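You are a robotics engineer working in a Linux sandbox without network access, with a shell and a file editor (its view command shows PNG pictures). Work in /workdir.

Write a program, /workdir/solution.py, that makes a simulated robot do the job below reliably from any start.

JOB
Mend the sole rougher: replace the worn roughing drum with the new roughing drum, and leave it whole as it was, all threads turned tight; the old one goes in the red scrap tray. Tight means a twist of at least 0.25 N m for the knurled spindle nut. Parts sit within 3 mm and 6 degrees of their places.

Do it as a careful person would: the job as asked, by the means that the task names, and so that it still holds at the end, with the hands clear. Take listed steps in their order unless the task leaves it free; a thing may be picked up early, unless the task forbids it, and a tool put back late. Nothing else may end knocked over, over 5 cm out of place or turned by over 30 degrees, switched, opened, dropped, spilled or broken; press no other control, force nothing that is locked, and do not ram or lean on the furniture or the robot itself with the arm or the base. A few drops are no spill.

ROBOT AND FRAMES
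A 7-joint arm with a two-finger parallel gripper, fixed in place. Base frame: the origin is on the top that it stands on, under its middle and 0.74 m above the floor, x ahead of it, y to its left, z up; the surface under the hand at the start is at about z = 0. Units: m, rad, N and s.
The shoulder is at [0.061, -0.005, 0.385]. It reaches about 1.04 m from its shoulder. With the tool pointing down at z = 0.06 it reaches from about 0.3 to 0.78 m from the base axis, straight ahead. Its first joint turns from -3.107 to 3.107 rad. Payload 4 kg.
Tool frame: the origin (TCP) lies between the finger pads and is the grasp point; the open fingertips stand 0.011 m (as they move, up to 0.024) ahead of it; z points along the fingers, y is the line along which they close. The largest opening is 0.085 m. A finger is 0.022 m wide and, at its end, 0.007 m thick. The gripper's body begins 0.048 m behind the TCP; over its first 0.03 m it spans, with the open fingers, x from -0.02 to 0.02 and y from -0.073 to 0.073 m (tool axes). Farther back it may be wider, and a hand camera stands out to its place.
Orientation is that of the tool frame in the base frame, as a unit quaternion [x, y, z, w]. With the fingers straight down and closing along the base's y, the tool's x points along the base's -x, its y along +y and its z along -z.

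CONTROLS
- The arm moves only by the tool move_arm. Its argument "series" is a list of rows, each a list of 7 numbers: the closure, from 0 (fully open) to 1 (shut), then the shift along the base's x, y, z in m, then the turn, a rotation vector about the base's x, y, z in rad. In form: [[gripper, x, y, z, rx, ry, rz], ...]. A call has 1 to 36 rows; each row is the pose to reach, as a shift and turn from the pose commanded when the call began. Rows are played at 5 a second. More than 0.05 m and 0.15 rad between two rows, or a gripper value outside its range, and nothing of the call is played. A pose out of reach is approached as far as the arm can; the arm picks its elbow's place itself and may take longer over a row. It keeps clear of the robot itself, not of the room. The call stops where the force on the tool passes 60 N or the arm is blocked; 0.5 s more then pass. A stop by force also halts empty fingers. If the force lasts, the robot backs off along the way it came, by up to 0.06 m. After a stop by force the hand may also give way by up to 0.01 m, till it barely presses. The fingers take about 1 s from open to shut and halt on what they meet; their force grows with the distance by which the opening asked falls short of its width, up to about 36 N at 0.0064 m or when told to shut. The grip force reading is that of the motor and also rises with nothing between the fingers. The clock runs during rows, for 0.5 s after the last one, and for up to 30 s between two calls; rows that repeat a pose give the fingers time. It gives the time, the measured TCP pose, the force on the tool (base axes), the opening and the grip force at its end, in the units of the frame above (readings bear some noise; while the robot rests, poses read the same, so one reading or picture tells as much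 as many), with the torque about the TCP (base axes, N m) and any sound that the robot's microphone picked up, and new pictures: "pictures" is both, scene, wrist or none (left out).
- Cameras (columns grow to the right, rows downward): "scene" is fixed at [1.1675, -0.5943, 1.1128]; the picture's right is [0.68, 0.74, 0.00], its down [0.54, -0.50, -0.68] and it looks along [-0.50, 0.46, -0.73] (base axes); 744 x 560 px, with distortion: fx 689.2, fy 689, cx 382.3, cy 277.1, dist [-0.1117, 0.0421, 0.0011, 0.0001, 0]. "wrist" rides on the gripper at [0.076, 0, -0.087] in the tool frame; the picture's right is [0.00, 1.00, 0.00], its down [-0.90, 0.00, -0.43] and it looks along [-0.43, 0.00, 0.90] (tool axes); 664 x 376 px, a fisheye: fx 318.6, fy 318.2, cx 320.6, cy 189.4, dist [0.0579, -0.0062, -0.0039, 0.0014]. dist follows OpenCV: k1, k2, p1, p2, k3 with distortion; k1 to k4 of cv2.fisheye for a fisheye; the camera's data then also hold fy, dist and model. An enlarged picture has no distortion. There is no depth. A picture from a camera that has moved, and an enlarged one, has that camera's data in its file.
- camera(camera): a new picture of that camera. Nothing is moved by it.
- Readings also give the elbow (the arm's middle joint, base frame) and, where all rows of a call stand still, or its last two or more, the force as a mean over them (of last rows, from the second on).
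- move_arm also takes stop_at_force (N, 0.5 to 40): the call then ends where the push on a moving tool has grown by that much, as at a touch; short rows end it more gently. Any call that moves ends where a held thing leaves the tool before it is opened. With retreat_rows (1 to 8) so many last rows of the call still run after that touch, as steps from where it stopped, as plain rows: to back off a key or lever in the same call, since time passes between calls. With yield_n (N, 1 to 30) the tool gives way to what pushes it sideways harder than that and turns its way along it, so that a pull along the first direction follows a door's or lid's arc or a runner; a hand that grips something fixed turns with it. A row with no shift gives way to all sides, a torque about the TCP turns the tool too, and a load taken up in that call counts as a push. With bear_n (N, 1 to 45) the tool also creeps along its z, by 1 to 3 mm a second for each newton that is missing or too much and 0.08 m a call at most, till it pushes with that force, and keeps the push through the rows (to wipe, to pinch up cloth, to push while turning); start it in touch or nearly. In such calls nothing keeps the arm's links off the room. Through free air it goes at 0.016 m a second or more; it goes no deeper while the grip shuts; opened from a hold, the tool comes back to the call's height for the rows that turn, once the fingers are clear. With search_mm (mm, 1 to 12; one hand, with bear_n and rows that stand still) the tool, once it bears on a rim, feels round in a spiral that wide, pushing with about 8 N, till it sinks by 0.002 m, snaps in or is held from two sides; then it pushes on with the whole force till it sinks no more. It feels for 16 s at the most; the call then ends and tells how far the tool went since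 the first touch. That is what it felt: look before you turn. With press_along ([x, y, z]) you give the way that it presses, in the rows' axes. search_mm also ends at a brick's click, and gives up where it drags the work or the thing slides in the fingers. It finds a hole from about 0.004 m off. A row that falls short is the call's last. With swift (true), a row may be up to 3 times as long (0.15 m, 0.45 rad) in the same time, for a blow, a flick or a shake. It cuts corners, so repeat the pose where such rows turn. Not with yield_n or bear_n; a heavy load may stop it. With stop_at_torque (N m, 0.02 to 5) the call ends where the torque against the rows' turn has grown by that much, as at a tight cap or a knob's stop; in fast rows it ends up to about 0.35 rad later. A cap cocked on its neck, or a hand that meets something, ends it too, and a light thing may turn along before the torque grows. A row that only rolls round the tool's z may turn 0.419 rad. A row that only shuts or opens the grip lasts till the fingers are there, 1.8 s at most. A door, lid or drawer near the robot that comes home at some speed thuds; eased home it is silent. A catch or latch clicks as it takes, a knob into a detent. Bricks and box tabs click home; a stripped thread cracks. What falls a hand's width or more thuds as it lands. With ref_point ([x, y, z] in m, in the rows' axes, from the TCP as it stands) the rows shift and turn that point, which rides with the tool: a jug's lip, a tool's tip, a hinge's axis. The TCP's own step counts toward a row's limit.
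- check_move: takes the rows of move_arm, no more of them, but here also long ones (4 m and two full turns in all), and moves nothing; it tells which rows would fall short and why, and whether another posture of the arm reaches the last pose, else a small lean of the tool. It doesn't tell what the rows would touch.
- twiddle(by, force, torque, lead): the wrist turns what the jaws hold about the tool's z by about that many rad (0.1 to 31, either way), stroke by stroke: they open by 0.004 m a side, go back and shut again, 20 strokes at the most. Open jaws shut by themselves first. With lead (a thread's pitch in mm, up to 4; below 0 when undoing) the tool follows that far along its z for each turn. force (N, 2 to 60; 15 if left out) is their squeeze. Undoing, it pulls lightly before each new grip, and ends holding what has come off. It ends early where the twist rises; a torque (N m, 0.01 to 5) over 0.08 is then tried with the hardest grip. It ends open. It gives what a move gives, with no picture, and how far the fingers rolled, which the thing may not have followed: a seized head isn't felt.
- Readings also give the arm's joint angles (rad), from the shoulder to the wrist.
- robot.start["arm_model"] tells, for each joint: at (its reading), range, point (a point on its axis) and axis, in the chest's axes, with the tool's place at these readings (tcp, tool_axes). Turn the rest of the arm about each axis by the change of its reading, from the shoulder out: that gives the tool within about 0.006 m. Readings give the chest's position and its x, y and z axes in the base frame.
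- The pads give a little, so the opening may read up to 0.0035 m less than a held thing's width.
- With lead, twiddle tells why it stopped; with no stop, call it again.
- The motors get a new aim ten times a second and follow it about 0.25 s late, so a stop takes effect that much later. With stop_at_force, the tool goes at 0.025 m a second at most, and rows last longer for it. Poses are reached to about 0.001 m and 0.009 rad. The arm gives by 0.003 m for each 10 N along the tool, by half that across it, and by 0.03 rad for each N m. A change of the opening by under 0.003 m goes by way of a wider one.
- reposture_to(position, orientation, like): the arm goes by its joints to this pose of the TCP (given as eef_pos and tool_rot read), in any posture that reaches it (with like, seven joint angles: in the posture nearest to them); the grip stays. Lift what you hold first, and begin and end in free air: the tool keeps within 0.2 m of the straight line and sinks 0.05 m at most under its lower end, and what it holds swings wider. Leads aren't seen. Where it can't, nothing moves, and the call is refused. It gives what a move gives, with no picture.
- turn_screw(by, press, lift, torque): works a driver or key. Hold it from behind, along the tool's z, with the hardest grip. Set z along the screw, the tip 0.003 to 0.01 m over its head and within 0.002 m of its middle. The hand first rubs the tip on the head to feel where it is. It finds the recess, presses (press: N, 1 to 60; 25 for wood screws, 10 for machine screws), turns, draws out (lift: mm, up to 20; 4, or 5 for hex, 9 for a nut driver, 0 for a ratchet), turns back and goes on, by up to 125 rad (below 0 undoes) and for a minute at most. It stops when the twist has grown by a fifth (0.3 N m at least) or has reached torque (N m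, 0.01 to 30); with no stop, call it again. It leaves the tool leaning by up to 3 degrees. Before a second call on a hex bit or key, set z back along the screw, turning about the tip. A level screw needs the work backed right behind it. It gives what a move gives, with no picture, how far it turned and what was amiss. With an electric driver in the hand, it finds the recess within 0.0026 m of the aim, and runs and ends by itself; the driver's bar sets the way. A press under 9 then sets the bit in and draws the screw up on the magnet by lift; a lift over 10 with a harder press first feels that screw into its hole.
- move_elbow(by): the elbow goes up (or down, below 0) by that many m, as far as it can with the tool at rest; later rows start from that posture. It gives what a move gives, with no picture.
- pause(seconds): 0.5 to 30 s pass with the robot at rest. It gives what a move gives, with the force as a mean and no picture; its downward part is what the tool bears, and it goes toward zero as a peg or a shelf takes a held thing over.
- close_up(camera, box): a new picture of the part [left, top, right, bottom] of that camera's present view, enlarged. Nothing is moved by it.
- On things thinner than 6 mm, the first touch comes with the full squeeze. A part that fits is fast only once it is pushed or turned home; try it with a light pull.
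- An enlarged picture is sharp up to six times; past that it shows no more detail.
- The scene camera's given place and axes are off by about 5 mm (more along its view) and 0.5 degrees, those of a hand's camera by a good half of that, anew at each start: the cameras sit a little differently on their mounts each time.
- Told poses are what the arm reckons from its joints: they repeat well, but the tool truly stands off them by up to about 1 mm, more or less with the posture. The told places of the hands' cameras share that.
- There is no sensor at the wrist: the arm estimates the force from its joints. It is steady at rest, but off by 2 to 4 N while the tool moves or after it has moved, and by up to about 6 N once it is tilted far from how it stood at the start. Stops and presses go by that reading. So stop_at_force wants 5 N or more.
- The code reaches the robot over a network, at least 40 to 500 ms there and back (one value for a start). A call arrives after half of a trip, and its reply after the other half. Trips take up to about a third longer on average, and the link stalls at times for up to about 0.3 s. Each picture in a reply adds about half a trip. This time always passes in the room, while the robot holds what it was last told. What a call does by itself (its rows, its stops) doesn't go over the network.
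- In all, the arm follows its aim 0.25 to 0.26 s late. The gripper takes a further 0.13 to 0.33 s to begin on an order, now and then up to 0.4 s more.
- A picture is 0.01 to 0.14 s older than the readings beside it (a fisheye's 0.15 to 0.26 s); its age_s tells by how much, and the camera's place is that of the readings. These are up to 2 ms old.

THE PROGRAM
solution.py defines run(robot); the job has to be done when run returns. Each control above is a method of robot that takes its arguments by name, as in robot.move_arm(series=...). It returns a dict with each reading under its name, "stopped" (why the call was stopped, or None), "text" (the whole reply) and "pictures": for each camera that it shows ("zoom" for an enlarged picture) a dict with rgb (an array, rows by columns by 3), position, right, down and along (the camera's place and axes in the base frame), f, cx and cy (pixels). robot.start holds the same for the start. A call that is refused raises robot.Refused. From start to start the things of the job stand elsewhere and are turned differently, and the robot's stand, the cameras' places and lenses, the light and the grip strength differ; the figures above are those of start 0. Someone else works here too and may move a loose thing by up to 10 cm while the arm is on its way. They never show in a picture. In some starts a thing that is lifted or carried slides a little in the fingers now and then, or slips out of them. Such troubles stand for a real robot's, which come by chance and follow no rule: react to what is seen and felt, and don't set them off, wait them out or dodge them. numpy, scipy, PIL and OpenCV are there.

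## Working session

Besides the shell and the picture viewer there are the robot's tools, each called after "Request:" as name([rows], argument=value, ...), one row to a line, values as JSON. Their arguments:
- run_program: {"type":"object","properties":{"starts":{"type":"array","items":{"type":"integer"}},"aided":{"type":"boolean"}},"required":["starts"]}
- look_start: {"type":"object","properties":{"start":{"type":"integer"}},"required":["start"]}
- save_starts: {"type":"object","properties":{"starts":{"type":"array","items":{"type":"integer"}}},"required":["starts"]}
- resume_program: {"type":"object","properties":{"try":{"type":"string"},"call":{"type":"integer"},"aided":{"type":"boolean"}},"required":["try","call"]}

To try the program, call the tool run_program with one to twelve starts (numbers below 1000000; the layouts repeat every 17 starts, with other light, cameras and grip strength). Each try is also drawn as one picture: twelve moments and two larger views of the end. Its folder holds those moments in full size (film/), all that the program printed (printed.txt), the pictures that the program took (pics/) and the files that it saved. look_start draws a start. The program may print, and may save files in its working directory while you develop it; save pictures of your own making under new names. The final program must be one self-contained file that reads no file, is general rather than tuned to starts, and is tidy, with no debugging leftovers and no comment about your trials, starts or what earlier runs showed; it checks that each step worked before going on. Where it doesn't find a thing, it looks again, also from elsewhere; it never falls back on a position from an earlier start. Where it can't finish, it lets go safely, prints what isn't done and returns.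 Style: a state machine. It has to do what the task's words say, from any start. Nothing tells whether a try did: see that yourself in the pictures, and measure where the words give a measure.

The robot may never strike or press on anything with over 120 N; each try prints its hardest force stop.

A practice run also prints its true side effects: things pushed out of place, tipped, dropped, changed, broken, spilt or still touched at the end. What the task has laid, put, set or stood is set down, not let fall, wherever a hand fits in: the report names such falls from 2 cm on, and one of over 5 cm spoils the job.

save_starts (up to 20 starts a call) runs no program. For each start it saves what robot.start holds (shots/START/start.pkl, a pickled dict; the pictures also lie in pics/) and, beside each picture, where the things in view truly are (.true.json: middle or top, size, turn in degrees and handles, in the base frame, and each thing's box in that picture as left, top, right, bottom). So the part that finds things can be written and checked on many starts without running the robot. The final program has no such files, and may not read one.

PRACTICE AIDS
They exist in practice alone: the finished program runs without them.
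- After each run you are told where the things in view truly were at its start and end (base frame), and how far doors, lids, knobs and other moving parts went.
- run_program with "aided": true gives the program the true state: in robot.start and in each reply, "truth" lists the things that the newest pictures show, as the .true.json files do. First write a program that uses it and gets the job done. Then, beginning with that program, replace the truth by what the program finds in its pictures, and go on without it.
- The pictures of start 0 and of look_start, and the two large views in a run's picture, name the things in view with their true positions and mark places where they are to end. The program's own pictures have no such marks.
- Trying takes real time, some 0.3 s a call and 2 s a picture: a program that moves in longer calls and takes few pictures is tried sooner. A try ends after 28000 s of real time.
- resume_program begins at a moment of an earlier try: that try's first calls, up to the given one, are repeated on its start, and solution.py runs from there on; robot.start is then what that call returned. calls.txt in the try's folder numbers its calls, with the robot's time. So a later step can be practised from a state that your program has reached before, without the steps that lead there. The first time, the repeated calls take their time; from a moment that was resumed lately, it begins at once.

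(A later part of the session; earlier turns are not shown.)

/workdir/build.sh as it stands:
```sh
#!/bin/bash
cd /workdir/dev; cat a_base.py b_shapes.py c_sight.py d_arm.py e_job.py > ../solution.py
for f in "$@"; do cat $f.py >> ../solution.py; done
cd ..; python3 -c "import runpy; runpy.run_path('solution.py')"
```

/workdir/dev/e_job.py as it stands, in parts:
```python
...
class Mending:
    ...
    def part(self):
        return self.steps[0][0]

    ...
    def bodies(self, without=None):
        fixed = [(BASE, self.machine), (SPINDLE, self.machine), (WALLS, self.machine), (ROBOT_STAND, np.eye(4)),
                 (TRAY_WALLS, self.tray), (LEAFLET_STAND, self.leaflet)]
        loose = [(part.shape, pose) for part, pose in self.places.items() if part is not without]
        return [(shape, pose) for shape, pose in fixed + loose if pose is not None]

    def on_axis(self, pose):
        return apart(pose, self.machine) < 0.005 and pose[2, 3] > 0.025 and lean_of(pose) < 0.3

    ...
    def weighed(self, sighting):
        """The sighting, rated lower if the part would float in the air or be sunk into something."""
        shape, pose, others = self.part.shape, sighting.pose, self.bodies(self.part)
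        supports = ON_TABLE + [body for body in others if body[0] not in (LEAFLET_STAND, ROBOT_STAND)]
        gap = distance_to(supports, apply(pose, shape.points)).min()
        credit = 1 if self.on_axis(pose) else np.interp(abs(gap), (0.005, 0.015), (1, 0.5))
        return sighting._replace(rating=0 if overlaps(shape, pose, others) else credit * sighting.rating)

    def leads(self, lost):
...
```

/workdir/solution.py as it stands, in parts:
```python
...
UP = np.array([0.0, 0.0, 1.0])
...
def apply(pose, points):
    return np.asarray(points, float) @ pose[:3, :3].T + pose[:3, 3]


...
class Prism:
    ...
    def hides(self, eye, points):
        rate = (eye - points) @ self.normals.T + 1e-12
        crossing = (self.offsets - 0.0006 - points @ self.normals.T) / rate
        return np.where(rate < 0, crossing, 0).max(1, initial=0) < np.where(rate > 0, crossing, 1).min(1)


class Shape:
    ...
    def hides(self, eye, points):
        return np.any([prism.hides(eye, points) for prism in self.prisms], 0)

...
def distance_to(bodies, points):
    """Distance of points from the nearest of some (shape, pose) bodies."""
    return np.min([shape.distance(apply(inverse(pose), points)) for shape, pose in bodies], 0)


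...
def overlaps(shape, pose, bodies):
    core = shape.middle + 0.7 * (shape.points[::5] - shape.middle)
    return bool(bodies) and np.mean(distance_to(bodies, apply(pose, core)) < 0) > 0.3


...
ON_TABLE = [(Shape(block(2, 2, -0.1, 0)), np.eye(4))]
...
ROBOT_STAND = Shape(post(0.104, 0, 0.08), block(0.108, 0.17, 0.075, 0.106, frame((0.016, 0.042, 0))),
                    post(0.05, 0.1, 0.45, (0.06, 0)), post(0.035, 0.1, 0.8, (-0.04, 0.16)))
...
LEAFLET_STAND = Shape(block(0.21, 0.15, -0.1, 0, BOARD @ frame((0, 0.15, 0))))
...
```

```bash
cd /workdir; sed -n 371,720p dev/e_job.py
```

```text
        self.places[part] = pose
        views = [self.look_over(middle, middle[2] + part.shape.radius + 0.09, roll) for roll in (1.3, 0, -1.3)]
        return best_of(self.find_fallen(views, middle, 0.015, [pose, turned_over(part, pose)]))

    def settled(self, pose):
        """The pose, stood exactly upright on the table or centred on the spindle if it nearly is so."""
        part = self.part
        if part.reversible and lean_of(pose) > np.pi / 2:
            pose = turned_over(part, pose)
        if lean_of(pose) < 0.12 and abs(pose[2, 3]) < 0.004:
            return upright(*pose[:2, 3], 0, yaw_of(pose))
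        if self.on_axis(pose) and part is not guard:
            return upright(*self.machine[:2, 3], pose[2, 3], yaw_of(pose))
        return pose

    # ------------------------------------------------------------ planning

    def cheapest(self, options, lift):
        """The grasp with the least cost, once reach, nearness to other things and earlier failures count in."""
        bodies, rated = self.bodies(self.part), []
        spheres = {hold.width: hand_spheres(opening_for(hold)) for hold in self.part.holds}
        for option in options:
            tool = option.tool
            cost = option.cost + max(strain(pose) for pose in (tool, backed(tool, 0.12), raised(tool, lift)))
            cost += sum(2 for pose in self.failures if apart(pose, tool) < 0.02
                        and np.linalg.norm(turn_between(pose, tool)) < 0.3)
            if cost < np.inf and gaps([tool], spheres[option.hold.width], ON_TABLE).min() > -0.001:
                rated.append(option._replace(cost=cost))
        best = None
        for option in sorted(rated, key=lambda option: option.cost):
            if best is not None and option.cost > best.cost:
                break
            sweep = [move(option.tool, by) for move in (backed, raised) for by in (0, 0.015, 0.035, 0.06, 0.09, 0.12)]
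            gap = gaps(sweep, spheres[option.hold.width], bodies)
            cost = option.cost + 1500 * (np.maximum(0, 0.015 - gap) ** 2).sum()
            if gap.min() > -0.003 and (best is None or cost < best.cost):
                best = option._replace(cost=cost)
        return best

    def destination(self):
        part, goal = self.steps[0]
        return raised(self.tray, TRAY_FLOOR) if goal == IN_TRAY else raised(self.machine, part.seat)

    def best_setting(self, place, hold, tool_for):
        """The easiest turn at which to set the part on a place; tool_for gives the tool's pose for the part's."""
        keyed = self.part is guard
        yaws = [0] if keyed and self.on_axis(place) else wrap(ALL_ROUND)
        settings = [upright(*place[:3, 3], yaw_of(self.machine) + yaw) for yaw in yaws]
        options = [Grasp(keyed * abs(yaw), tool_for(setting), setting, hold) for yaw, setting in zip(yaws, settings)]
        return self.cheapest(options, self.hover_height(place))

    def upright_grasps(self):
        """The ways to grip the standing part, at a cost that counts in how well they serve at its destination."""
        part, pose = self.part, self.places[self.part]
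        for hold, extra, sign in itertools.product(part.holds, (0, 0.3, 0.6), (1, -1)):
            tilt, onward = sign * (part.tilt + extra), 0.0
            for heading in hold.headings:
                grip = hand_on(hold, heading, tilt)
                if (self.steps[0][1] != ASIDE or part is guard) and (part is guard or heading == 0):
                    best = self.best_setting(self.destination(), hold, lambda setting: setting @ grip)
                    onward = 6.0 if best is None else best.cost
                cost = 3 * (hold is not part.holds[0]) + 4 * extra + 2 * (tilt < 0) + onward
                yield Grasp(cost + 4 * abs(tilt - np.clip(tilt, *TILT_RANGE)), pose @ grip, pose, hold)

    def askew_grasps(self):
        """The ways to grip a part that is not upright, best such that it can be set down erect."""
        part, seen = self.part, self.places[self.part]
        poses = [seen, turned_over(part, seen)] if part.reversible else [seen]
        for pose, hold, tilt in itertools.product(poses, part.holds, np.arange(-2.6, 2.65, 0.1)):
            for heading in hold.headings:
                tool = pose @ hand_on(hold, heading, tilt)
                if tool[2, 2] < -0.25 and tool[2, 0] > -0.75 and abs(tool[2, 1]) < 0.7:
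                    tool = raised(tool, max(0.0, bottom_of(part, pose) + 0.0015 - lowest_fingertip(tool, hold)))
                    cost = 12 * abs(tilt - np.clip(tilt, *TILT_RANGE)) + 3 * abs(tool[2, 1]) + 0.5 * abs(tilt)
                    unsuited = part is brush and (hold is part.holds[0]) == (abs(tilt) > 1.1)
                    yield Grasp(cost + 30 * unsuited, tool, pose, hold)

    def plan_grasp(self):
        pose = self.places[self.part]
        options = self.upright_grasps() if lean_of(pose) < 0.3 else self.askew_grasps()
        self.grip = self.cheapest(options, self.hover_height(pose))
        if self.grip is None:
            raise Setback("it cannot be reached")

    def placing(self, setting):
        """The tool's pose that gives the held part its setting, or comes as near to that as the hand can tilt."""
        tool, hold = setting @ inverse(self.held), self.grip.hold
        heading, tilt = heading_of(tool), np.arctan2(tool[2, 0], -tool[2, 2])
        screwing = self.part is nut and self.goal == SEATED
        palm = np.array([sphere for sphere in hand_spheres(hold.width) if sphere[2] < -0.05])
        if screwing or abs(tilt) > 1.3 or gaps([tool], palm, ON_TABLE).min() < 0.004:
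            for lesser in [0] if screwing else np.linspace(np.clip(tilt, -1.3, 1.3), 0, 30):
                tool = hand_pose((0, 0, 0), heading, lesser)
                pose = tool @ self.held
                tool = shifted(tool, setting[:3, 3] - (*pose[:2, 3], bottom_of(self.part, pose)))
                if gaps([tool], palm, ON_TABLE).min() > 0.004:
                    break
        return raised(tool, max(0.0, 0.0005 - lowest_fingertip(tool, hold)))

    def plan_setting(self):
        """Chooses where and at which turn the held part goes down, and gives the tool's pose for that."""
        part, goal = self.steps[0]
        grip = inverse(self.grip.pose) @ self.grip.tool
        tilt = np.arccos(np.clip(-grip[2, 2], -1, 1))
        fit_for_goal = self.grip.hold is part.holds[0] and lean_of(self.grip.pose) < 0.3
        fit_for_goal &= part is not nut or (tilt < 0.1 and lean_of(frame(turn=(np.pi, 0, 0)) @ self.held) < 0.12)
        choices = [(goal, self.destination())] if goal != ASIDE and fit_for_goal else []
        for self.goal, place in choices + [(ASIDE, spot) for spot in self.parking_spots(part)]:
            best = self.best_setting(place, self.grip.hold, self.placing)
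            if best is not None:
                self.setting = best.pose
                return best.tool
        raise Setback("there is no place to put it")

    def hover_height(self, place):
        """How far over its place a part has to be before it may move sideways."""
        clear = max(0.0, SPINDLE_TOP + (0.03 if self.part is guard else 0.02) - place[2, 3])
        return clear if apart(place, self.machine) < 0.06 else min(clear, 0.055)

    # ------------------------------------------------------------ the states

    def survey(self):
        self.machine, self.places = None, {}
        self.machine = self.find_machine()
        self.places = {guard: raised(self.machine, guard.seat)}
        middle = self.machine[:3, 3]
        tour = ((0.38, -np.pi / 2), (0.26, -np.pi / 2), (0.26, 0), (0.26, np.pi / 2), (0.38, np.pi / 2))
        views = [*(self.look_over(middle, *stop) for stop in tour), self.look_over(middle, 0.38, 0, "both")]
        self.calibrate(views)
        self.places = {part: raised(self.machine, part.seat) for part in [worn_drum, *STACK]}
        self.spots = apply(self.machine, BENCH.reshape(-1, 3))
        scene, wide = self.arm.view("scene"), [views[0], *views[4:]]
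        self.balance("wrist", views)
        self.balance("scene", [scene])
        stance = upright(0, 0, 0, yaw_of(self.machine))
        seeming = search(MACHINE, [scene], [stance], middle, 0.03, LEVEL)
        if seeming.rating > SEEN:
            self.scene_shift = self.machine @ inverse(seeming.pose)
            wide.append(self.scene_view())
        behind = apply(self.machine, (0, 0.25, 0))
        leaflet = search(LEAFLET, wide, [upright(0, 0, 0, yaw) @ stance for yaw in np.arange(-0.56, 0.6, 0.07)],
                         behind, 0.35, LEVEL, self.bodies())
        self.leaflet = leaflet.pose if leaflet.rating > 0.25 else None
        self.tray = self.find_on_table("scrap tray", TRAY, turns_of(TRAY, np.pi / 2), wide, middle)
        self.places[new_drum] = self.find_on_table(new_drum.name, NEW_DRUM, [np.eye(4)], wide, middle)
        self.map_table(views)
        return State.CHOOSE

    def choose(self):
        """Goes on to the first step that is not done; what has fallen into its place is set down there again."""
        while self.steps and self.achieved(*self.steps[0]):
            if self.fallen and self.steps[0][1] != ASIDE and self.troubles < 6:
                break
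            self.steps.pop(0)
            self.troubles, self.failures, self.fallen = 0, [], False
        return State.APPROACH if self.steps else State.FINISH

    def approach(self):
        """Comes down on a loose part in two stages and looks at each, as it may be moved meanwhile."""
        part = self.part
        for _ in range(5):
            self.plan_grasp()
            self.arm.width = opening_for(self.grip.hold)
            if self.on_axis(self.places[part]):
                self.travel(backed(self.grip.tool, 0.04 + max(0.0, SPINDLE_TOP - self.grip.tool[2, 3])))
                return State.GRASP
            self.travel(backed(self.grip.tool, 0.12))
            if self.home_in(0.12, 0.01) and self.home_in(0.04, 0.004):
                return State.GRASP
            self.arm.line(backed(self.grip.tool, 0.12))
        raise Setback("it does not keep still")

    def home_in(self, distance, tolerance):
        """Looks from behind the grasp; tells whether the part is near where it was, and if so corrects the grasp."""
        part = self.part
        self.arm.line(backed(self.grip.tool, distance))
        believed, sighting = self.places[part], self.sight(self.arm.look())
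        if sighting.rating < SEEN:
            raise Setback("it is not where it was")
        self.places[part] = found = self.settled(sighting.pose)
        change = found @ inverse(believed)
        if part is not guard:
            pivot, moved = (apply(pose, part.shape.middle) for pose in (believed, found))
            change = shifted(swivelled(np.eye(4), pivot, np.cross(believed[:3, 2], found[:3, 2])), moved - pivot)
        if apart(found, believed) > tolerance or np.linalg.norm(turn_between(np.eye(4), change)) > 0.2:
            return False
        self.grip = self.grip._replace(tool=change @ self.grip.tool, pose=change @ self.grip.pose)
        return True

    def grasp(self):
        tool, hold = self.grip.tool, self.grip.hold
        self.arm.line(backed(tool, 0.03))
        if self.arm.press_to(tool, 8) and np.linalg.norm((self.arm.aim - tool)[:3, 3]) > 0.002:
            self.failures.append(tool)
            raise Setback("the fingers have met something")
        if self.part is nut and self.on_axis(self.grip.pose):
            return State.UNSCREW
        return self.close_on(hold.width - SQUEEZE, inverse(tool) @ self.grip.pose)

    def close_on(self, width, held):
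        self.arm.set_fingers(width)
        if abs(self.arm.reading["opening"] - self.grip.hold.width) > 0.004:
            self.failures.append(self.grip.tool)
            raise Setback("the fingers have not closed on it")
        self.arm.held_width, self.held, self.fallen = self.grip.hold.width, held, False
        del self.places[self.part]
        return State.LIFT

    def unscrew(self):
        self.tight, options = False, {}
        for _ in range(5):
            why = self.arm.twiddle(by=-25, force=20, lead=-0.85 * PITCH, **options)
            if "come off" in why:
                state = self.close_on(self.grip.hold.width - 0.0072, inverse(self.grip.tool) @ self.grip.pose)
                unwound = raised(self.grip.tool, self.arm.aim[2, 3] + 0.004 - self.grip.tool[2, 3])
                self.arm.travel(unwound, ON_TABLE)
                return state
            options = {"torque": 1.5} if why else {}
        raise Setback("it does not come off")

    def lift(self):
        pose = self.arm.aim @ self.held
        foot = frame((*pose[:2, 3], bottom_of(self.part, pose)))
        self.arm.line(raised(self.arm.aim, self.hover_height(foot)), 0.015)
        return State.CARRY

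    def carry(self):
        """Takes the part over its place, and looks at how it is held and, at the tray, where that now stands."""
        for _ in range(5):
            tool = self.plan_setting()
            if self.goal != IN_TRAY:
                self.travel(raised(tool, self.hover_height(self.setting)))
                self.measure_held(self.arm.look())
                if np.linalg.norm(turn_between(tool, self.placing(self.setting))) < 0.08:
                    return State.LOWER
                continue
            self.travel(raised(tool, 0.14))
            for height in (0.14, 0.06):
                self.arm.line(raised(self.placing(self.setting), height))
                view = self.arm.look()
                self.measure_held(view)
                before, self.tray = self.tray, self.sight_tray(view)
                self.setting[:2, 3] = self.tray[:2, 3]
                if apart(before, self.tray) > 0.01:
                    break
            else:
                return State.LOWER
        raise Setback("it, or its place, does not keep still")

    def sight_tray(self, view):
        turns, around = turns_of(TRAY, np.pi / 2), self.tray[:3, 3]
        others = [body for body in self.bodies() if body[0] is not TRAY_WALLS]
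        others.append((self.part.shape, self.arm.tool @ self.held))
        sighting = best_of([fit(TRAY, self.tray, [view], LEVEL, others),
                            search(TRAY, [view], turns, around, 0.13, LEVEL, others)])
        return sighting.pose if sighting.rating > SEEN else self.find_on_table("scrap tray", TRAY, turns, [], around)

    def lower(self):
        """Lowers the part till it rests, and makes sure that it has come all the way down."""
        part, fitting = self.part, self.goal == SEATED
        rest = THREAD_START if part is nut and fitting else self.setting[2, 3]
        tool = raised(self.placing(self.setting), rest - self.setting[2, 3])
        self.arm.line(raised(tool, 0.015 + (SPINDLE_TOP - rest if fitting else 0)))
        for _ in range(4):
            if not self.arm.press_to(raised(tool, -0.009), 12 if fitting else 8):
                break
            short = self.arm.aim[2, 3] - tool[2, 3]
            if short > 0.0025 and self.measure_held(self.arm.look()) > GLIMPSED:
                short = bottom_of(part, self.arm.tool @ self.held) - rest
            if short < (0.003 if fitting else 0.008):
                return State.SCREW if part is nut and fitting else State.RELEASE
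            if not fitting:
                break
            self.arm.feel_down()
            tool = shifted(tool, (self.arm.aim - tool)[:3, 3] * (1, 1, 0))
        self.failures.append(tool)
        raise Setback("it has not come to rest in its place")

    def screw(self):
        start, why = self.arm.aim[2, 3], ""
        self.held, self.arm.held_width, self.places[nut] = None, None, self.setting
        while not why and start - self.arm.aim[2, 3] < SPINDLE_TOP - nut.seat + 0.002:
            why = self.arm.twiddle(by=25, force=30, lead=PITCH, torque=SNUG)
        self.tight = "torque asked for" in why and start - self.arm.aim[2, 3] > 0.005
        if self.tight:
            self.arm.twiddle(by=2, force=60, torque=FIRM)
        return State.RELEASE

    def release(self):
        """Lets go, backs off and looks at where the part has come to lie."""
        part = self.part
        toppling = self.held is not None and lean_of(self.arm.aim @ self.held) > 0.3
        self.places[part], self.held = self.setting, None
        self.arm.set_fingers(self.grip.hold.width + 0.014)
        self.arm.line(backed(self.arm.aim, 0.07), 0.015)
        if toppling:
            return State.HUNT
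        sighting = self.sight(self.arm.look())
        if sighting.rating < SEEN:
            raise Setback("it is not seen where it was put")
        self.places[part] = self.settled(sighting.pose) if self.goal != IN_TRAY else sighting.pose
        if self.goal == self.steps[0][1] and not self.achieved(*self.steps[0]):
            raise Setback("it does not sit as it should")
        return State.CHOOSE

    def hunt(self):
        """Follows up the leads to a part whose place is in doubt, till one of them is beyond doubt."""
        part, found = self.part, []
        self.arm.set_fingers(max(self.arm.width, self.arm.reading["opening"] + 0.012))
        self.arm.rise(min(0.3, self.arm.aim[2, 3] + 0.07))
        lost = self.places[part][:3, 3]
        self.places[part] = frame(lost * (1, 1, 0)) if part is guard else self.places[part]
        self.arm.width = WIDEST
        for pose in self.leads(lost):
            with contextlib.suppress(Hindered):
                found.append(self.examine(pose))
            if best_of(found).rating > (SEEN if part is guard else PLAIN):
                break
        if best_of(found).rating < SEEN:
            print(f"The {part.name} is nowhere to be seen.")
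            return State.GIVE_UP
        self.places[part] = self.settled(best_of(found).pose)
        return State.CHOOSE

    def give_up(self):
        """Sets down whatever is still held."""
        if self.held is not None:
            self.steps.insert(0, (self.part, ASIDE))
            try:
                for state in (self.lift, self.carry, self.lower, self.release):
                    state()
            finally:
                self.steps.pop(0)
        return State.FINISH

    def finish(self):
        for part, goal in self.steps:
            print(f"Not done: the {part.name} is not {goal}.")
        if not self.steps:
            print("The sole rougher is mended.")
        self.arm.set_fingers(max(self.arm.width, self.arm.reading["opening"] + 0.012))
        self.arm.rise(0.34)
        return State.DONE


def run(robot):
    Mending(robot).run()
```

```bash
cd /workdir; python3 - <<'E'
import re
p='dev/e_job.py'
s=open(p).read()
old='''        """The sighting, rated lower if the part would float in the air or be sunk into something."""
        shape, pose, others = self.part.shape, sighting.pose, self.bodies(self.part)
        supports = ON_TABLE + [body for body in others if body[0] not in (LEAFLET_STAND, ROBOT_STAND)]
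        gap = distance_to(supports, apply(pose, shape.points)).min()
        credit = 1 if self.on_axis(pose) else np.interp(abs(gap), (0.005, 0.015), (1, 0.5))
        return sighting._replace(rating=0 if overlaps(shape, pose, others) else credit * sighting.rating)
'''
new='''        """The sighting, rated lower if the part would float, be sunk into something or lie under the robot."""
        shape, pose, others = self.part.shape, sighting.pose, self.bodies(self.part)
        middle = apply(pose, shape.middle)
        if overlaps(shape, pose, others) or ROBOT_STAND.hides(middle + UP, middle[None]).any():
            return sighting._replace(rating=0.0)
        supports = ON_TABLE + [body for body in others if body[0] not in (LEAFLET_STAND, ROBOT_STAND)]
        gap = distance_to(supports, apply(pose, shape.points)).min()
        credit = 1 if self.on_axis(pose) else np.interp(abs(gap), (0.005, 0.015), (1, 0.5))
        return sighting._replace(rating=credit * sighting.rating)
'''
assert old in s
open(p,'w').write(s.replace(old,new))
E
./build.sh; awk 'length>120' solution.py; wc -l solution.py; cat /tmp/t2.py; ls runs | tail -20; ls runs/033_start228
```

```text
1426 solution.py
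exec(open('/workdir/dev/bench.py').read())
import sys
for f in sys.argv[1:]:
    m,vs,t,d=fallen(f); t0=time.time()
    s=best_of(m.find_fallen(vs[:2] if len(d["args"])==2 else vs,*d["args"])); e,l=error(m,s.pose,t); print(f[-28:],m.part.name,'%.2f'%s.rating,e,'dlean %.0f'%l,'truth',t and (t['centre'],t['tilt']),'%.0fs'%(time.time()-t0),flush=True)
028_start214
028_start215
028_start216
028_start217
028_start218
028_start219
031_start218
032_start216
033_start216
033_start218
033_start221
033_start222
033_start223
033_start224
033_start225
033_start226
033_start227
033_start228
033_start229
033_start237
calls.txt
fallen_101.pkl
fallen_108.pkl
fallen_120.pkl
fallen_127.pkl
fallen_141.pkl
fallen_147.pkl
fallen_159.pkl
fallen_166.pkl
fallen_174.pkl
fallen_182.pkl
fallen_187.pkl
fallen_193.pkl
fallen_205.pkl
fallen_212.pkl
fallen_224.pkl
fallen_231.pkl
fallen_239.pkl
fallen_246.pkl
fallen_252.pkl
fallen_259.pkl
fallen_271.pkl
fallen_278.pkl
fallen_285.pkl
fallen_293.pkl
fallen_298.pkl
fallen_304.pkl
fallen_311.pkl
fallen_318.pkl
fallen_330.pkl
fallen_337.pkl
fallen_345.pkl
film
film.png
held_023.pkl
held_043.pkl
held_056.pkl
held_069.pkl
held_071.pkl
held_084.pkl
held_363.pkl
held_385.pkl
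held_387.pkl
log.json
pics
printed.txt
sight_028.pkl
sight_048.pkl
sight_061.pkl
sight_076.pkl
sight_089.pkl
sight_112.pkl
sight_151.pkl
sight_197.pkl
sight_216.pkl
sight_263.pkl
sight_322.pkl
sight_348.pkl
sight_352.pkl
sight_354.pkl
sight_369.pkl
sight_372.pkl
sight_374.pkl
sight_392.pkl
sight_396.pkl
sight_398.pkl
solution.py
trace.txt
```

Request:
run_program(starts=[400,401,402,403,404,405,406,407,408,409,410,411])

```text
start 400: the program ran to its end; ended at 770 s after 214 calls; force stops 0; side effects: none; picture: runs/034_start400/film.png
truly, at the start (base frame, m): new roughing drum middle [0.393, -0.175, 0.018], turned -88.0 degrees; brass brush middle [0.37, -0.055, 0.104], turned 0.0 degrees; clamp flange middle [0.37, -0.055, 0.122], turned 0.0 degrees; spindle guard middle [0.37, -0.042, 0.107], turned 0.0 degrees; knurled spindle nut middle [0.37, -0.055, 0.137], turned 0.0 degrees; worn roughing drum middle [0.37, -0.055, 0.06], turned 0.0 degrees; red scrap tray top [0.582, -0.179, 0.004], turned 176.0 degrees; red scrap tray middle [0.582, -0.179, 0.02], turned 176.0 degrees
truly, at the end (base frame, m): new roughing drum middle [0.37, -0.055, 0.06], turned -46.0 degrees; brass brush middle [0.37, -0.056, 0.104], turned 1.0 degrees; clamp flange middle [0.37, -0.055, 0.122], turned -2.0 degrees; spindle guard middle [0.371, -0.042, 0.107], turned 0.0 degrees; knurled spindle nut middle [0.37, -0.055, 0.137], turned 143.0 degrees; worn roughing drum middle [0.581, -0.179, 0.022], turned -75.0 degrees; red scrap tray top [0.583, -0.179, 0.004], turned 176.0 degrees; leaflet middle [0.461, 0.164, 0.133], turned 6.0 degrees; red scrap tray middle [0.583, -0.179, 0.02], turned 176.0 degrees
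The sole rougher is mended.

start 401: the program ran to its end; ended at 809 s after 214 calls; force stops 0; side effects: none; picture: runs/034_start401/film.png
truly, at the start (base frame, m): new roughing drum middle [0.62, -0.01, 0.018], turned 159.0 degrees; brass brush middle [0.32, 0.145, 0.104], turned 0.0 degrees; clamp flange middle [0.32, 0.145, 0.122], turned 0.0 degrees; spindle guard middle [0.32, 0.158, 0.107], turned 0.0 degrees; knurled spindle nut middle [0.32, 0.145, 0.137], turned 0.0 degrees; worn roughing drum middle [0.32, 0.145, 0.06], turned 0.0 degrees; red scrap tray top [0.6, 0.207, 0.004], turned 19.0 degrees
truly, at the end (base frame, m): new roughing drum middle [0.32, 0.145, 0.06], turned 129.0 degrees; brass brush middle [0.32, 0.145, 0.104], turned -7.0 degrees; clamp flange middle [0.32, 0.145, 0.122], turned -7.0 degrees; spindle guard middle [0.32, 0.158, 0.107], turned 0.0 degrees; knurled spindle nut middle [0.32, 0.145, 0.137], turned 144.0 degrees; worn roughing drum middle [0.6, 0.208, 0.022], turned 75.0 degrees; red scrap tray top [0.6, 0.207, 0.004], turned 19.0 degrees; leaflet middle [0.183, 0.385, 0.133], turned -18.0 degrees; red scrap tray middle [0.6, 0.207, 0.02], turned 19.0 degrees
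The sole rougher is mended.

start 402: the program ran to its end; ended at 825 s after 220 calls; force stops 0; side effects: none; picture: runs/034_start402/film.png
truly, at the start (base frame, m): new roughing drum middle [0.814, -0.196, 0.018], turned 143.0 degrees; brass brush middle [0.42, -0.155, 0.104], turned 0.0 degrees; clamp flange middle [0.42, -0.155, 0.122], turned 0.0 degrees; spindle guard middle [0.42, -0.142, 0.107], turned 0.0 degrees; knurled spindle nut middle [0.42, -0.155, 0.137], turned 0.0 degrees; worn roughing drum middle [0.42, -0.155, 0.06], turned 0.0 degrees; red scrap tray top [0.597, -0.209, 0.004], turned 179.0 degrees; leaflet middle [0.453, 0.07, 0.133], turned -18.0 degrees; red scrap tray middle [0.597, -0.209, 0.02], turned 179.0 degrees
truly, at the end (base frame, m): new roughing drum middle [0.42, -0.155, 0.06], turned 4.0 degrees; brass brush middle [0.42, -0.155, 0.104], turned -8.0 degrees; clamp flange middle [0.419, -0.155, 0.122], turned 4.0 degrees; spindle guard middle [0.42, -0.143, 0.107], turned 0.0 degrees; knurled spindle nut middle [0.42, -0.155, 0.137], turned 168.0 degrees; worn roughing drum middle [0.598, -0.207, 0.022], turned -60.0 degrees; red scrap tray top [0.598, -0.209, 0.004], turned 179.0 degrees; leaflet middle [0.453, 0.07, 0.133], turned -18.0 degrees; red scrap tray middle [0.598, -0.209, 0.02], turned 179.0 degrees
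The sole rougher is mended.

start 403: the program ran to its end; ended at 857 s after 241 calls; force stops 0; side effects: none; picture: runs/034_start403/film.png
truly, at the start (base frame, m): new roughing drum middle [0.538, -0.026, 0.018], turned 121.0 degrees; brass brush middle [0.32, 0.145, 0.104], turned 0.0 degrees; clamp flange middle [0.32, 0.145, 0.122], turned 0.0 degrees; spindle guard middle [0.32, 0.158, 0.107], turned 0.0 degrees; knurled spindle nut middle [0.32, 0.145, 0.137], turned 0.0 degrees; worn roughing drum middle [0.32, 0.145, 0.06], turned 0.0 degrees; red scrap tray top [0.541, 0.121, 0.004], turned -9.0 degrees; red scrap tray middle [0.541, 0.121, 0.02], turned -9.0 degrees
truly, at the end (base frame, m): new roughing drum middle [0.32, 0.145, 0.06], turned -168.0 degrees; brass brush middle [0.32, 0.145, 0.104], turned -7.0 degrees; clamp flange middle [0.32, 0.145, 0.122], turned -7.0 degrees; spindle guard middle [0.32, 0.158, 0.107], turned 0.0 degrees; knurled spindle nut middle [0.32, 0.145, 0.137], turned -88.0 degrees; worn roughing drum middle [0.541, 0.123, 0.022], turned 41.0 degrees; red scrap tray top [0.542, 0.122, 0.004], turned -9.0 degrees; leaflet middle [0.239, 0.359, 0.133], turned -6.0 degrees; red scrap tray middle [0.542, 0.122, 0.02], turned -9.0 degrees
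lift (worn drum): it has left the fingers
The sole rougher is mended.

start 404: the program ran to its end; ended at 782 s after 227 calls; force stops 0; side effects: none; picture: runs/034_start404/film.png
truly, at the start (base frame, m): new roughing drum middle [0.592, -0.395, 0.018], turned -122.0 degrees; brass brush middle [0.42, -0.205, 0.104], turned 0.0 degrees; clamp flange middle [0.42, -0.205, 0.122], turned 0.0 degrees; spindle guard middle [0.42, -0.192, 0.107], turned 0.0 degrees; knurled spindle nut middle [0.42, -0.205, 0.137], turned 0.0 degrees; worn roughing drum middle [0.42, -0.205, 0.06], turned 0.0 degrees; red scrap tray top [0.701, -0.207, 0.004], turned 171.0 degrees
truly, at the end (base frame, m): new roughing drum middle [0.42, -0.205, 0.06], turned 56.0 degrees; brass brush middle [0.42, -0.205, 0.104], turned -9.0 degrees; clamp flange middle [0.419, -0.205, 0.122], turned 5.0 degrees; spindle guard middle [0.42, -0.192, 0.107], turned 0.0 degrees; knurled spindle nut middle [0.42, -0.205, 0.137], turned 153.0 degrees; worn roughing drum middle [0.699, -0.205, 0.022], turned -180.0 degrees; red scrap tray top [0.702, -0.207, 0.004], turned 171.0 degrees; leaflet middle [0.454, 0.036, 0.133], turned -13.0 degrees; red scrap tray middle [0.702, -0.207, 0.02], turned 171.0 degrees
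The sole rougher is mended.

start 405: the program ran to its end; ended at 1003 s after 298 calls; force stops 0; side effects: none; picture: runs/034_start405/film.png
truly, at the start (base frame, m): new roughing drum middle [0.641, -0.338, 0.018], turned -46.0 degrees; brass brush middle [0.47, -0.155, 0.104], turned 0.0 degrees; clamp flange middle [0.47, -0.155, 0.122], turned 0.0 degrees; spindle guard middle [0.47, -0.142, 0.107], turned 0.0 degrees; knurled spindle nut middle [0.47, -0.155, 0.137], turned 0.0 degrees; worn roughing drum middle [0.47, -0.155, 0.06], turned 0.0 degrees; red scrap tray top [0.692, -0.114, 0.004], turned 123.0 degrees; leaflet middle [0.567, 0.178, 0.133], turned -1.0 degrees
truly, at the end (base frame, m): new roughing drum middle [0.469, -0.155, 0.06], turned 12.0 degrees; brass brush middle [0.47, -0.155, 0.104], turned -2.0 degrees; clamp flange middle [0.469, -0.155, 0.122], turned -4.0 degrees; spindle guard middle [0.47, -0.142, 0.107], turned 0.0 degrees; knurled spindle nut middle [0.47, -0.155, 0.137], turned 64.0 degrees; worn roughing drum middle [0.692, -0.113, 0.022], turned -132.0 degrees; red scrap tray top [0.694, -0.114, 0.004], turned 123.0 degrees; red scrap tray middle [0.694, -0.114, 0.02], turned 123.0 degrees; leaflet middle [0.567, 0.178, 0.133], turned -1.0 degrees
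lift (guard): it has left the fingers
approach (guard): it is not where it was
carry (guard): it has left the fingers
The sole rougher is mended.

start 406: the program ran to its end; ended at 862 s after 266 calls; force stops 0; side effects: none; picture: runs/034_start406/film.png
truly, at the start (base frame, m): new roughing drum middle [0.513, -0.067, 0.018], turned 141.0 degrees; brass brush middle [0.449, -0.159, 0.104], turned 135.0 degrees; clamp flange middle [0.449, -0.159, 0.122], turned 135.0 degrees; spindle guard middle [0.44, -0.168, 0.107], turned 135.0 degrees; knurled spindle nut middle [0.449, -0.159, 0.137], turned 135.0 degrees; worn roughing drum middle [0.449, -0.159, 0.06], turned 135.0 degrees; red scrap tray top [0.368, 0.015, 0.004], turned 127.0 degrees; leaflet middle [0.3, -0.345, 0.133], turned 127.0 degrees
truly, at the end (base frame, m): new roughing drum middle [0.449, -0.159, 0.06], turned 110.0 degrees; brass brush middle [0.449, -0.159, 0.104], turned 128.0 degrees; clamp flange middle [0.449, -0.159, 0.122], turned 128.0 degrees; spindle guard middle [0.44, -0.168, 0.107], turned 135.0 degrees; knurled spindle nut middle [0.449, -0.159, 0.137], turned -99.0 degrees; worn roughing drum middle [0.366, 0.015, 0.022], turned 180.0 degrees; red scrap tray top [0.368, 0.015, 0.004], turned 127.0 degrees; leaflet middle [0.3, -0.345, 0.133], turned 127.0 degrees; red scrap tray middle [0.368, 0.015, 0.02], turned 127.0 degrees
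lift (spacer): it has left the fingers
The sole rougher is mended.

start 407: the program ran to its end; ended at 856 s after 219 calls; force stops 0; side effects: none; picture: runs/034_start407/film.png
truly, at the start (base frame, m): new roughing drum middle [0.693, -0.154, 0.018], turned 52.0 degrees; brass brush middle [0.42, -0.055, 0.104], turned 0.0 degrees; clamp flange middle [0.42, -0.055, 0.122], turned 0.0 degrees; spindle guard middle [0.42, -0.042, 0.107], turned 0.0 degrees; knurled spindle nut middle [0.42, -0.055, 0.137], turned 0.0 degrees; worn roughing drum middle [0.42, -0.055, 0.06], turned 0.0 degrees; red scrap tray top [0.694, -0.026, 0.004], turned -3.0 degrees; leaflet middle [0.399, 0.229, 0.133], turned -6.0 degrees; red scrap tray middle [0.694, -0.026, 0.02], turned -3.0 degrees
truly, at the end (base frame, m): new roughing drum middle [0.42, -0.055, 0.06], turned -42.0 degrees; brass brush middle [0.42, -0.055, 0.104], turned 0.0 degrees; clamp flange middle [0.42, -0.055, 0.122], turned -2.0 degrees; spindle guard middle [0.42, -0.043, 0.107], turned 0.0 degrees; knurled spindle nut middle [0.42, -0.055, 0.137], turned 138.0 degrees; worn roughing drum middle [0.695, -0.028, 0.022], turned 105.0 degrees; red scrap tray top [0.695, -0.027, 0.004], turned -3.0 degrees; leaflet middle [0.399, 0.229, 0.133], turned -6.0 degrees; red scrap tray middle [0.695, -0.027, 0.02], turned -3.0 degrees
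The sole rougher is mended.

start 408: the program ran to its end; ended at 922 s after 236 calls; force stops 0; side effects: none; picture: runs/034_start408/film.png
truly, at the start (base frame, m): new roughing drum middle [0.633, -0.118, 0.018], turned -74.0 degrees; brass brush middle [0.47, -0.005, 0.104], turned 0.0 degrees; clamp flange middle [0.47, -0.005, 0.122], turned 0.0 degrees; spindle guard middle [0.47, 0.008, 0.107], turned 0.0 degrees; knurled spindle nut middle [0.47, -0.005, 0.137], turned 0.0 degrees; worn roughing drum middle [0.47, -0.005, 0.06], turned 0.0 degrees; red scrap tray top [0.721, 0.052, 0.004], turned 14.0 degrees; leaflet middle [0.485, 0.279, 0.133], turned 3.0 degrees
truly, at the end (base frame, m): new roughing drum middle [0.47, -0.005, 0.06], turned 105.0 degrees; brass brush middle [0.47, -0.005, 0.104], turned -15.0 degrees; clamp flange middle [0.47, -0.005, 0.122], turned -38.0 degrees; spindle guard middle [0.47, 0.008, 0.107], turned 0.0 degrees; knurled spindle nut middle [0.47, -0.005, 0.137], turned 157.0 degrees; worn roughing drum middle [0.722, 0.054, 0.022], turned 30.0 degrees; red scrap tray top [0.721, 0.052, 0.004], turned 14.0 degrees; leaflet middle [0.485, 0.279, 0.133], turned 3.0 degrees; red scrap tray middle [0.721, 0.052, 0.02], turned 14.0 degrees
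The sole rougher is mended.

start 409: the program ran to its end; ended at 805 s after 226 calls; force stops 0; side effects: none; picture: runs/034_start409/film.png
truly, at the start (base frame, m): new roughing drum middle [0.505, -0.136, 0.018], turned -64.0 degrees; brass brush middle [0.37, -0.005, 0.104], turned 0.0 degrees; clamp flange middle [0.37, -0.005, 0.122], turned 0.0 degrees; spindle guard middle [0.37, 0.008, 0.107], turned 0.0 degrees; knurled spindle nut middle [0.37, -0.005, 0.137], turned 0.0 degrees; worn roughing drum middle [0.37, -0.005, 0.06], turned 0.0 degrees; red scrap tray top [0.742, -0.086, 0.004], turned 27.0 degrees; red scrap tray middle [0.742, -0.086, 0.02], turned 27.0 degrees; leaflet middle [0.36, 0.201, 0.133], turned 2.0 degrees
truly, at the end (base frame, m): new roughing drum middle [0.37, -0.005, 0.06], turned -17.0 degrees; brass brush middle [0.37, -0.006, 0.104], turned -1.0 degrees; clamp flange middle [0.37, -0.005, 0.122], turned -1.0 degrees; spindle guard middle [0.37, 0.008, 0.107], turned 0.0 degrees; knurled spindle nut middle [0.37, -0.005, 0.137], turned 150.0 degrees; worn roughing drum middle [0.741, -0.086, 0.022], turned -150.0 degrees; red scrap tray top [0.745, -0.087, 0.004], turned 27.0 degrees; leaflet middle [0.36, 0.201, 0.133], turned 2.0 degrees
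The sole rougher is mended.

start 410: the program ran to its end; ended at 867 s after 236 calls; force stops 0; side effects: none; picture: runs/034_start410/film.png
truly, at the start (base frame, m): new roughing drum middle [0.466, -0.184, 0.018], turned 53.0 degrees; spindle spacer middle [0.37, -0.055, 0.085], turned 0.0 degrees; brass brush middle [0.37, -0.055, 0.104], turned 0.0 degrees; clamp flange middle [0.37, -0.055, 0.122], turned 0.0 degrees; spindle guard middle [0.37, -0.042, 0.107], turned 0.0 degrees; knurled spindle nut middle [0.37, -0.055, 0.137], turned 0.0 degrees; worn roughing drum middle [0.37, -0.055, 0.06], turned 0.0 degrees; red scrap tray top [0.64, -0.065, 0.004], turned 23.0 degrees; red scrap tray middle [0.64, -0.065, 0.02], turned 23.0 degrees
truly, at the end (base frame, m): new roughing drum middle [0.37, -0.055, 0.06], turned 42.0 degrees; spindle spacer middle [0.37, -0.055, 0.085], turned -1.0 degrees; brass brush middle [0.37, -0.055, 0.104], turned -1.0 degrees; clamp flange middle [0.37, -0.055, 0.122], turned -17.0 degrees; spindle guard middle [0.371, -0.042, 0.107], turned 0.0 degrees; knurled spindle nut middle [0.37, -0.055, 0.137], turned 97.0 degrees; worn roughing drum middle [0.641, -0.065, 0.022], turned 135.0 degrees; red scrap tray top [0.641, -0.066, 0.004], turned 23.0 degrees; leaflet middle [0.371, 0.216, 0.133], turned 0.0 degrees; red scrap tray middle [0.641, -0.066, 0.02], turned 23.0 degrees
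approach (spindle nut): it is not where it was
The sole rougher is mended.

start 411: the program ran to its end; ended at 819 s after 232 calls; force stops 0; side effects: none; picture: runs/034_start411/film.png
truly, at the start (base frame, m): new roughing drum middle [0.43, 0.142, 0.018], turned -99.0 degrees; brass brush middle [0.53, 0.005, 0.104], turned -180.0 degrees; clamp flange middle [0.53, 0.005, 0.122], turned -180.0 degrees; spindle guard middle [0.53, -0.008, 0.107], turned 180.0 degrees; knurled spindle nut middle [0.53, 0.005, 0.137], turned -180.0 degrees; worn roughing drum middle [0.53, 0.005, 0.06], turned -180.0 degrees; red scrap tray top [0.327, 0.002, 0.004], turned 167.0 degrees; red scrap tray middle [0.327, 0.002, 0.02], turned 167.0 degrees; leaflet middle [0.467, -0.277, 0.133], turned -165.0 degrees
truly, at the end (base frame, m): new roughing drum middle [0.53, 0.005, 0.06], turned -118.0 degrees; brass brush middle [0.53, 0.005, 0.104], turned 179.0 degrees; clamp flange middle [0.53, 0.006, 0.122], turned 178.0 degrees; spindle guard middle [0.53, -0.008, 0.107], turned 180.0 degrees; knurled spindle nut middle [0.53, 0.005, 0.137], turned -8.0 degrees; worn roughing drum middle [0.328, 0.003, 0.022], turned -60.0 degrees; red scrap tray top [0.327, 0.002, 0.004], turned 167.0 degrees; leaflet middle [0.467, -0.277, 0.133], turned -165.0 degrees; red scrap tray middle [0.327, 0.002, 0.02], turned 167.0 degrees
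lower (spindle nut): it has not come to rest in its place
The sole rougher is mended.
```

View /workdir/runs/034_start405/film.png

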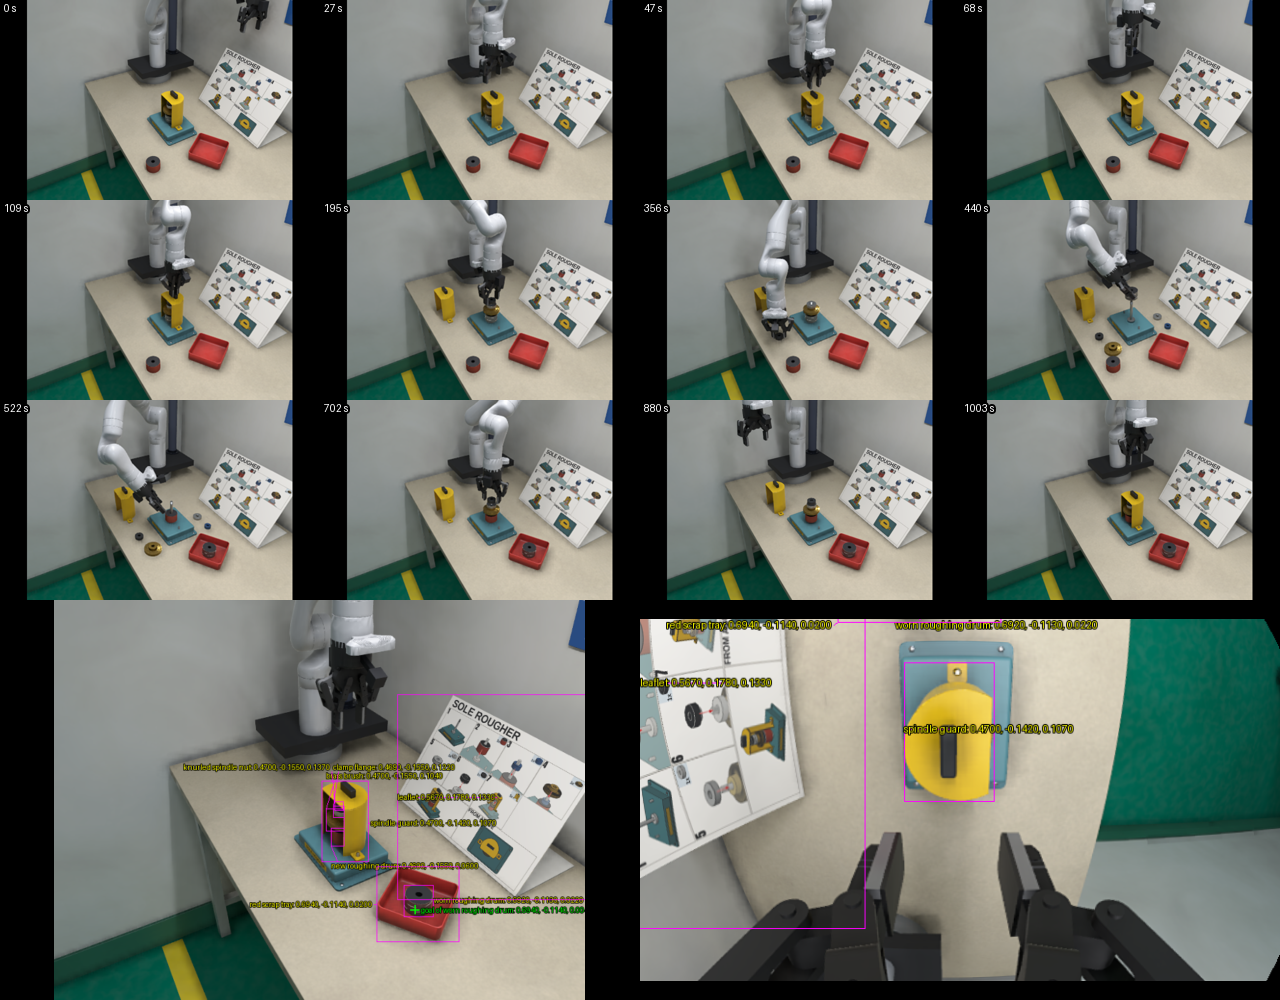

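```bash
cd /workdir; cp solution.py /workdir/dev/solution_034.py; ls runs/034_start405; cat runs/034_start405/printed.txt; head -c 1500 runs/034_start405/calls.txt; echo; grep -n -i "twiddle" runs/034_start411/calls.txt | cut -c1-400
```

```text
calls.txt
film
film.png
pics
printed.txt
solution.py
lift (guard): it has left the fingers
approach (guard): it is not where it was
carry (guard): it has left the fingers
The sole rougher is mended.
1 9.8 s reposture_to
2 12.7 s move_arm
3 15.4 s move_arm
4 16.5 s move_arm
5 18.1 s move_arm
6 19.1 s move_arm
7 21.3 s move_arm
8 23.4 s move_arm
9 24.5 s move_arm
10 26.6 s move_arm
11 28.7 s move_arm
12 29.8 s move_arm
13 31.5 s move_arm
14 32.6 s move_arm
15 34.8 s move_arm
16 36.9 s move_arm
17 37.9 s move_arm
18 46.5 s move_arm
19 47.4 s move_arm
20 49.3 s move_arm
21 51.2 s move_arm
22 53.2 s move_arm
23 55.1 s move_arm
24 56.2 s move_arm
25 58.3 s move_arm
26 60.3 s move_arm
27 61.4 s move_arm
28 64.4 s move_arm
29 67.1 s move_arm
30 68.2 s move_arm
31 79.8 s move_arm
32 80.8 s move_arm
33 84.0 s move_arm
34 85.1 s move_arm
35 88.3 s move_arm
36 89.4 s move_arm
37 102.1 s move_arm
38 104.1 s move_arm
39 105.0 s move_arm
40 107.1 s move_arm
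41 109.3 s move_arm
42 112.0 s move_arm
43 114.7 s move_arm
44 117.2 s move_arm
45 118.2 s move_arm
46 119.7 s move_arm
47 121.4 s move_arm
48 123.9 s move_arm
49 125.6 s move_arm
50 126.7 s move_arm
51 129.6 s move_arm
52 130.5 s move_arm
53 132.4 s move_arm
54 195.0 s twiddle
55 266.4 s twiddle
56 337.0 s twiddle
57 338.3 s move_arm
58 341.2 s move_arm
59 344.1 s move_arm
60 346.8 s move_arm
61 347.7 s move_arm
62 350.2 s move_arm
63 352.3 s move_arm
64 353.4 s move_arm
65 354.6 s move_arm
66 356.4 s move_arm
67 358.1 s move_arm
68 359.7 s move_arm
69 360.8 s move_arm
70 363.2 s move_arm
71 364.1 s move_arm
72 366.0 s move_arm
73 368.6 s move_arm
74 369.8 s move_arm
75 372.1 s move_arm
76 374.2 s move_arm
77 375.3 s move_arm
78 37
35:35 135.1 s twiddle
36:36 206.2 s twiddle
37:37 276.9 s twiddle
203:203 628.7 s twiddle
204:204 691.3 s twiddle
205:205 749.7 s twiddle
206:206 771.1 s twiddle
```

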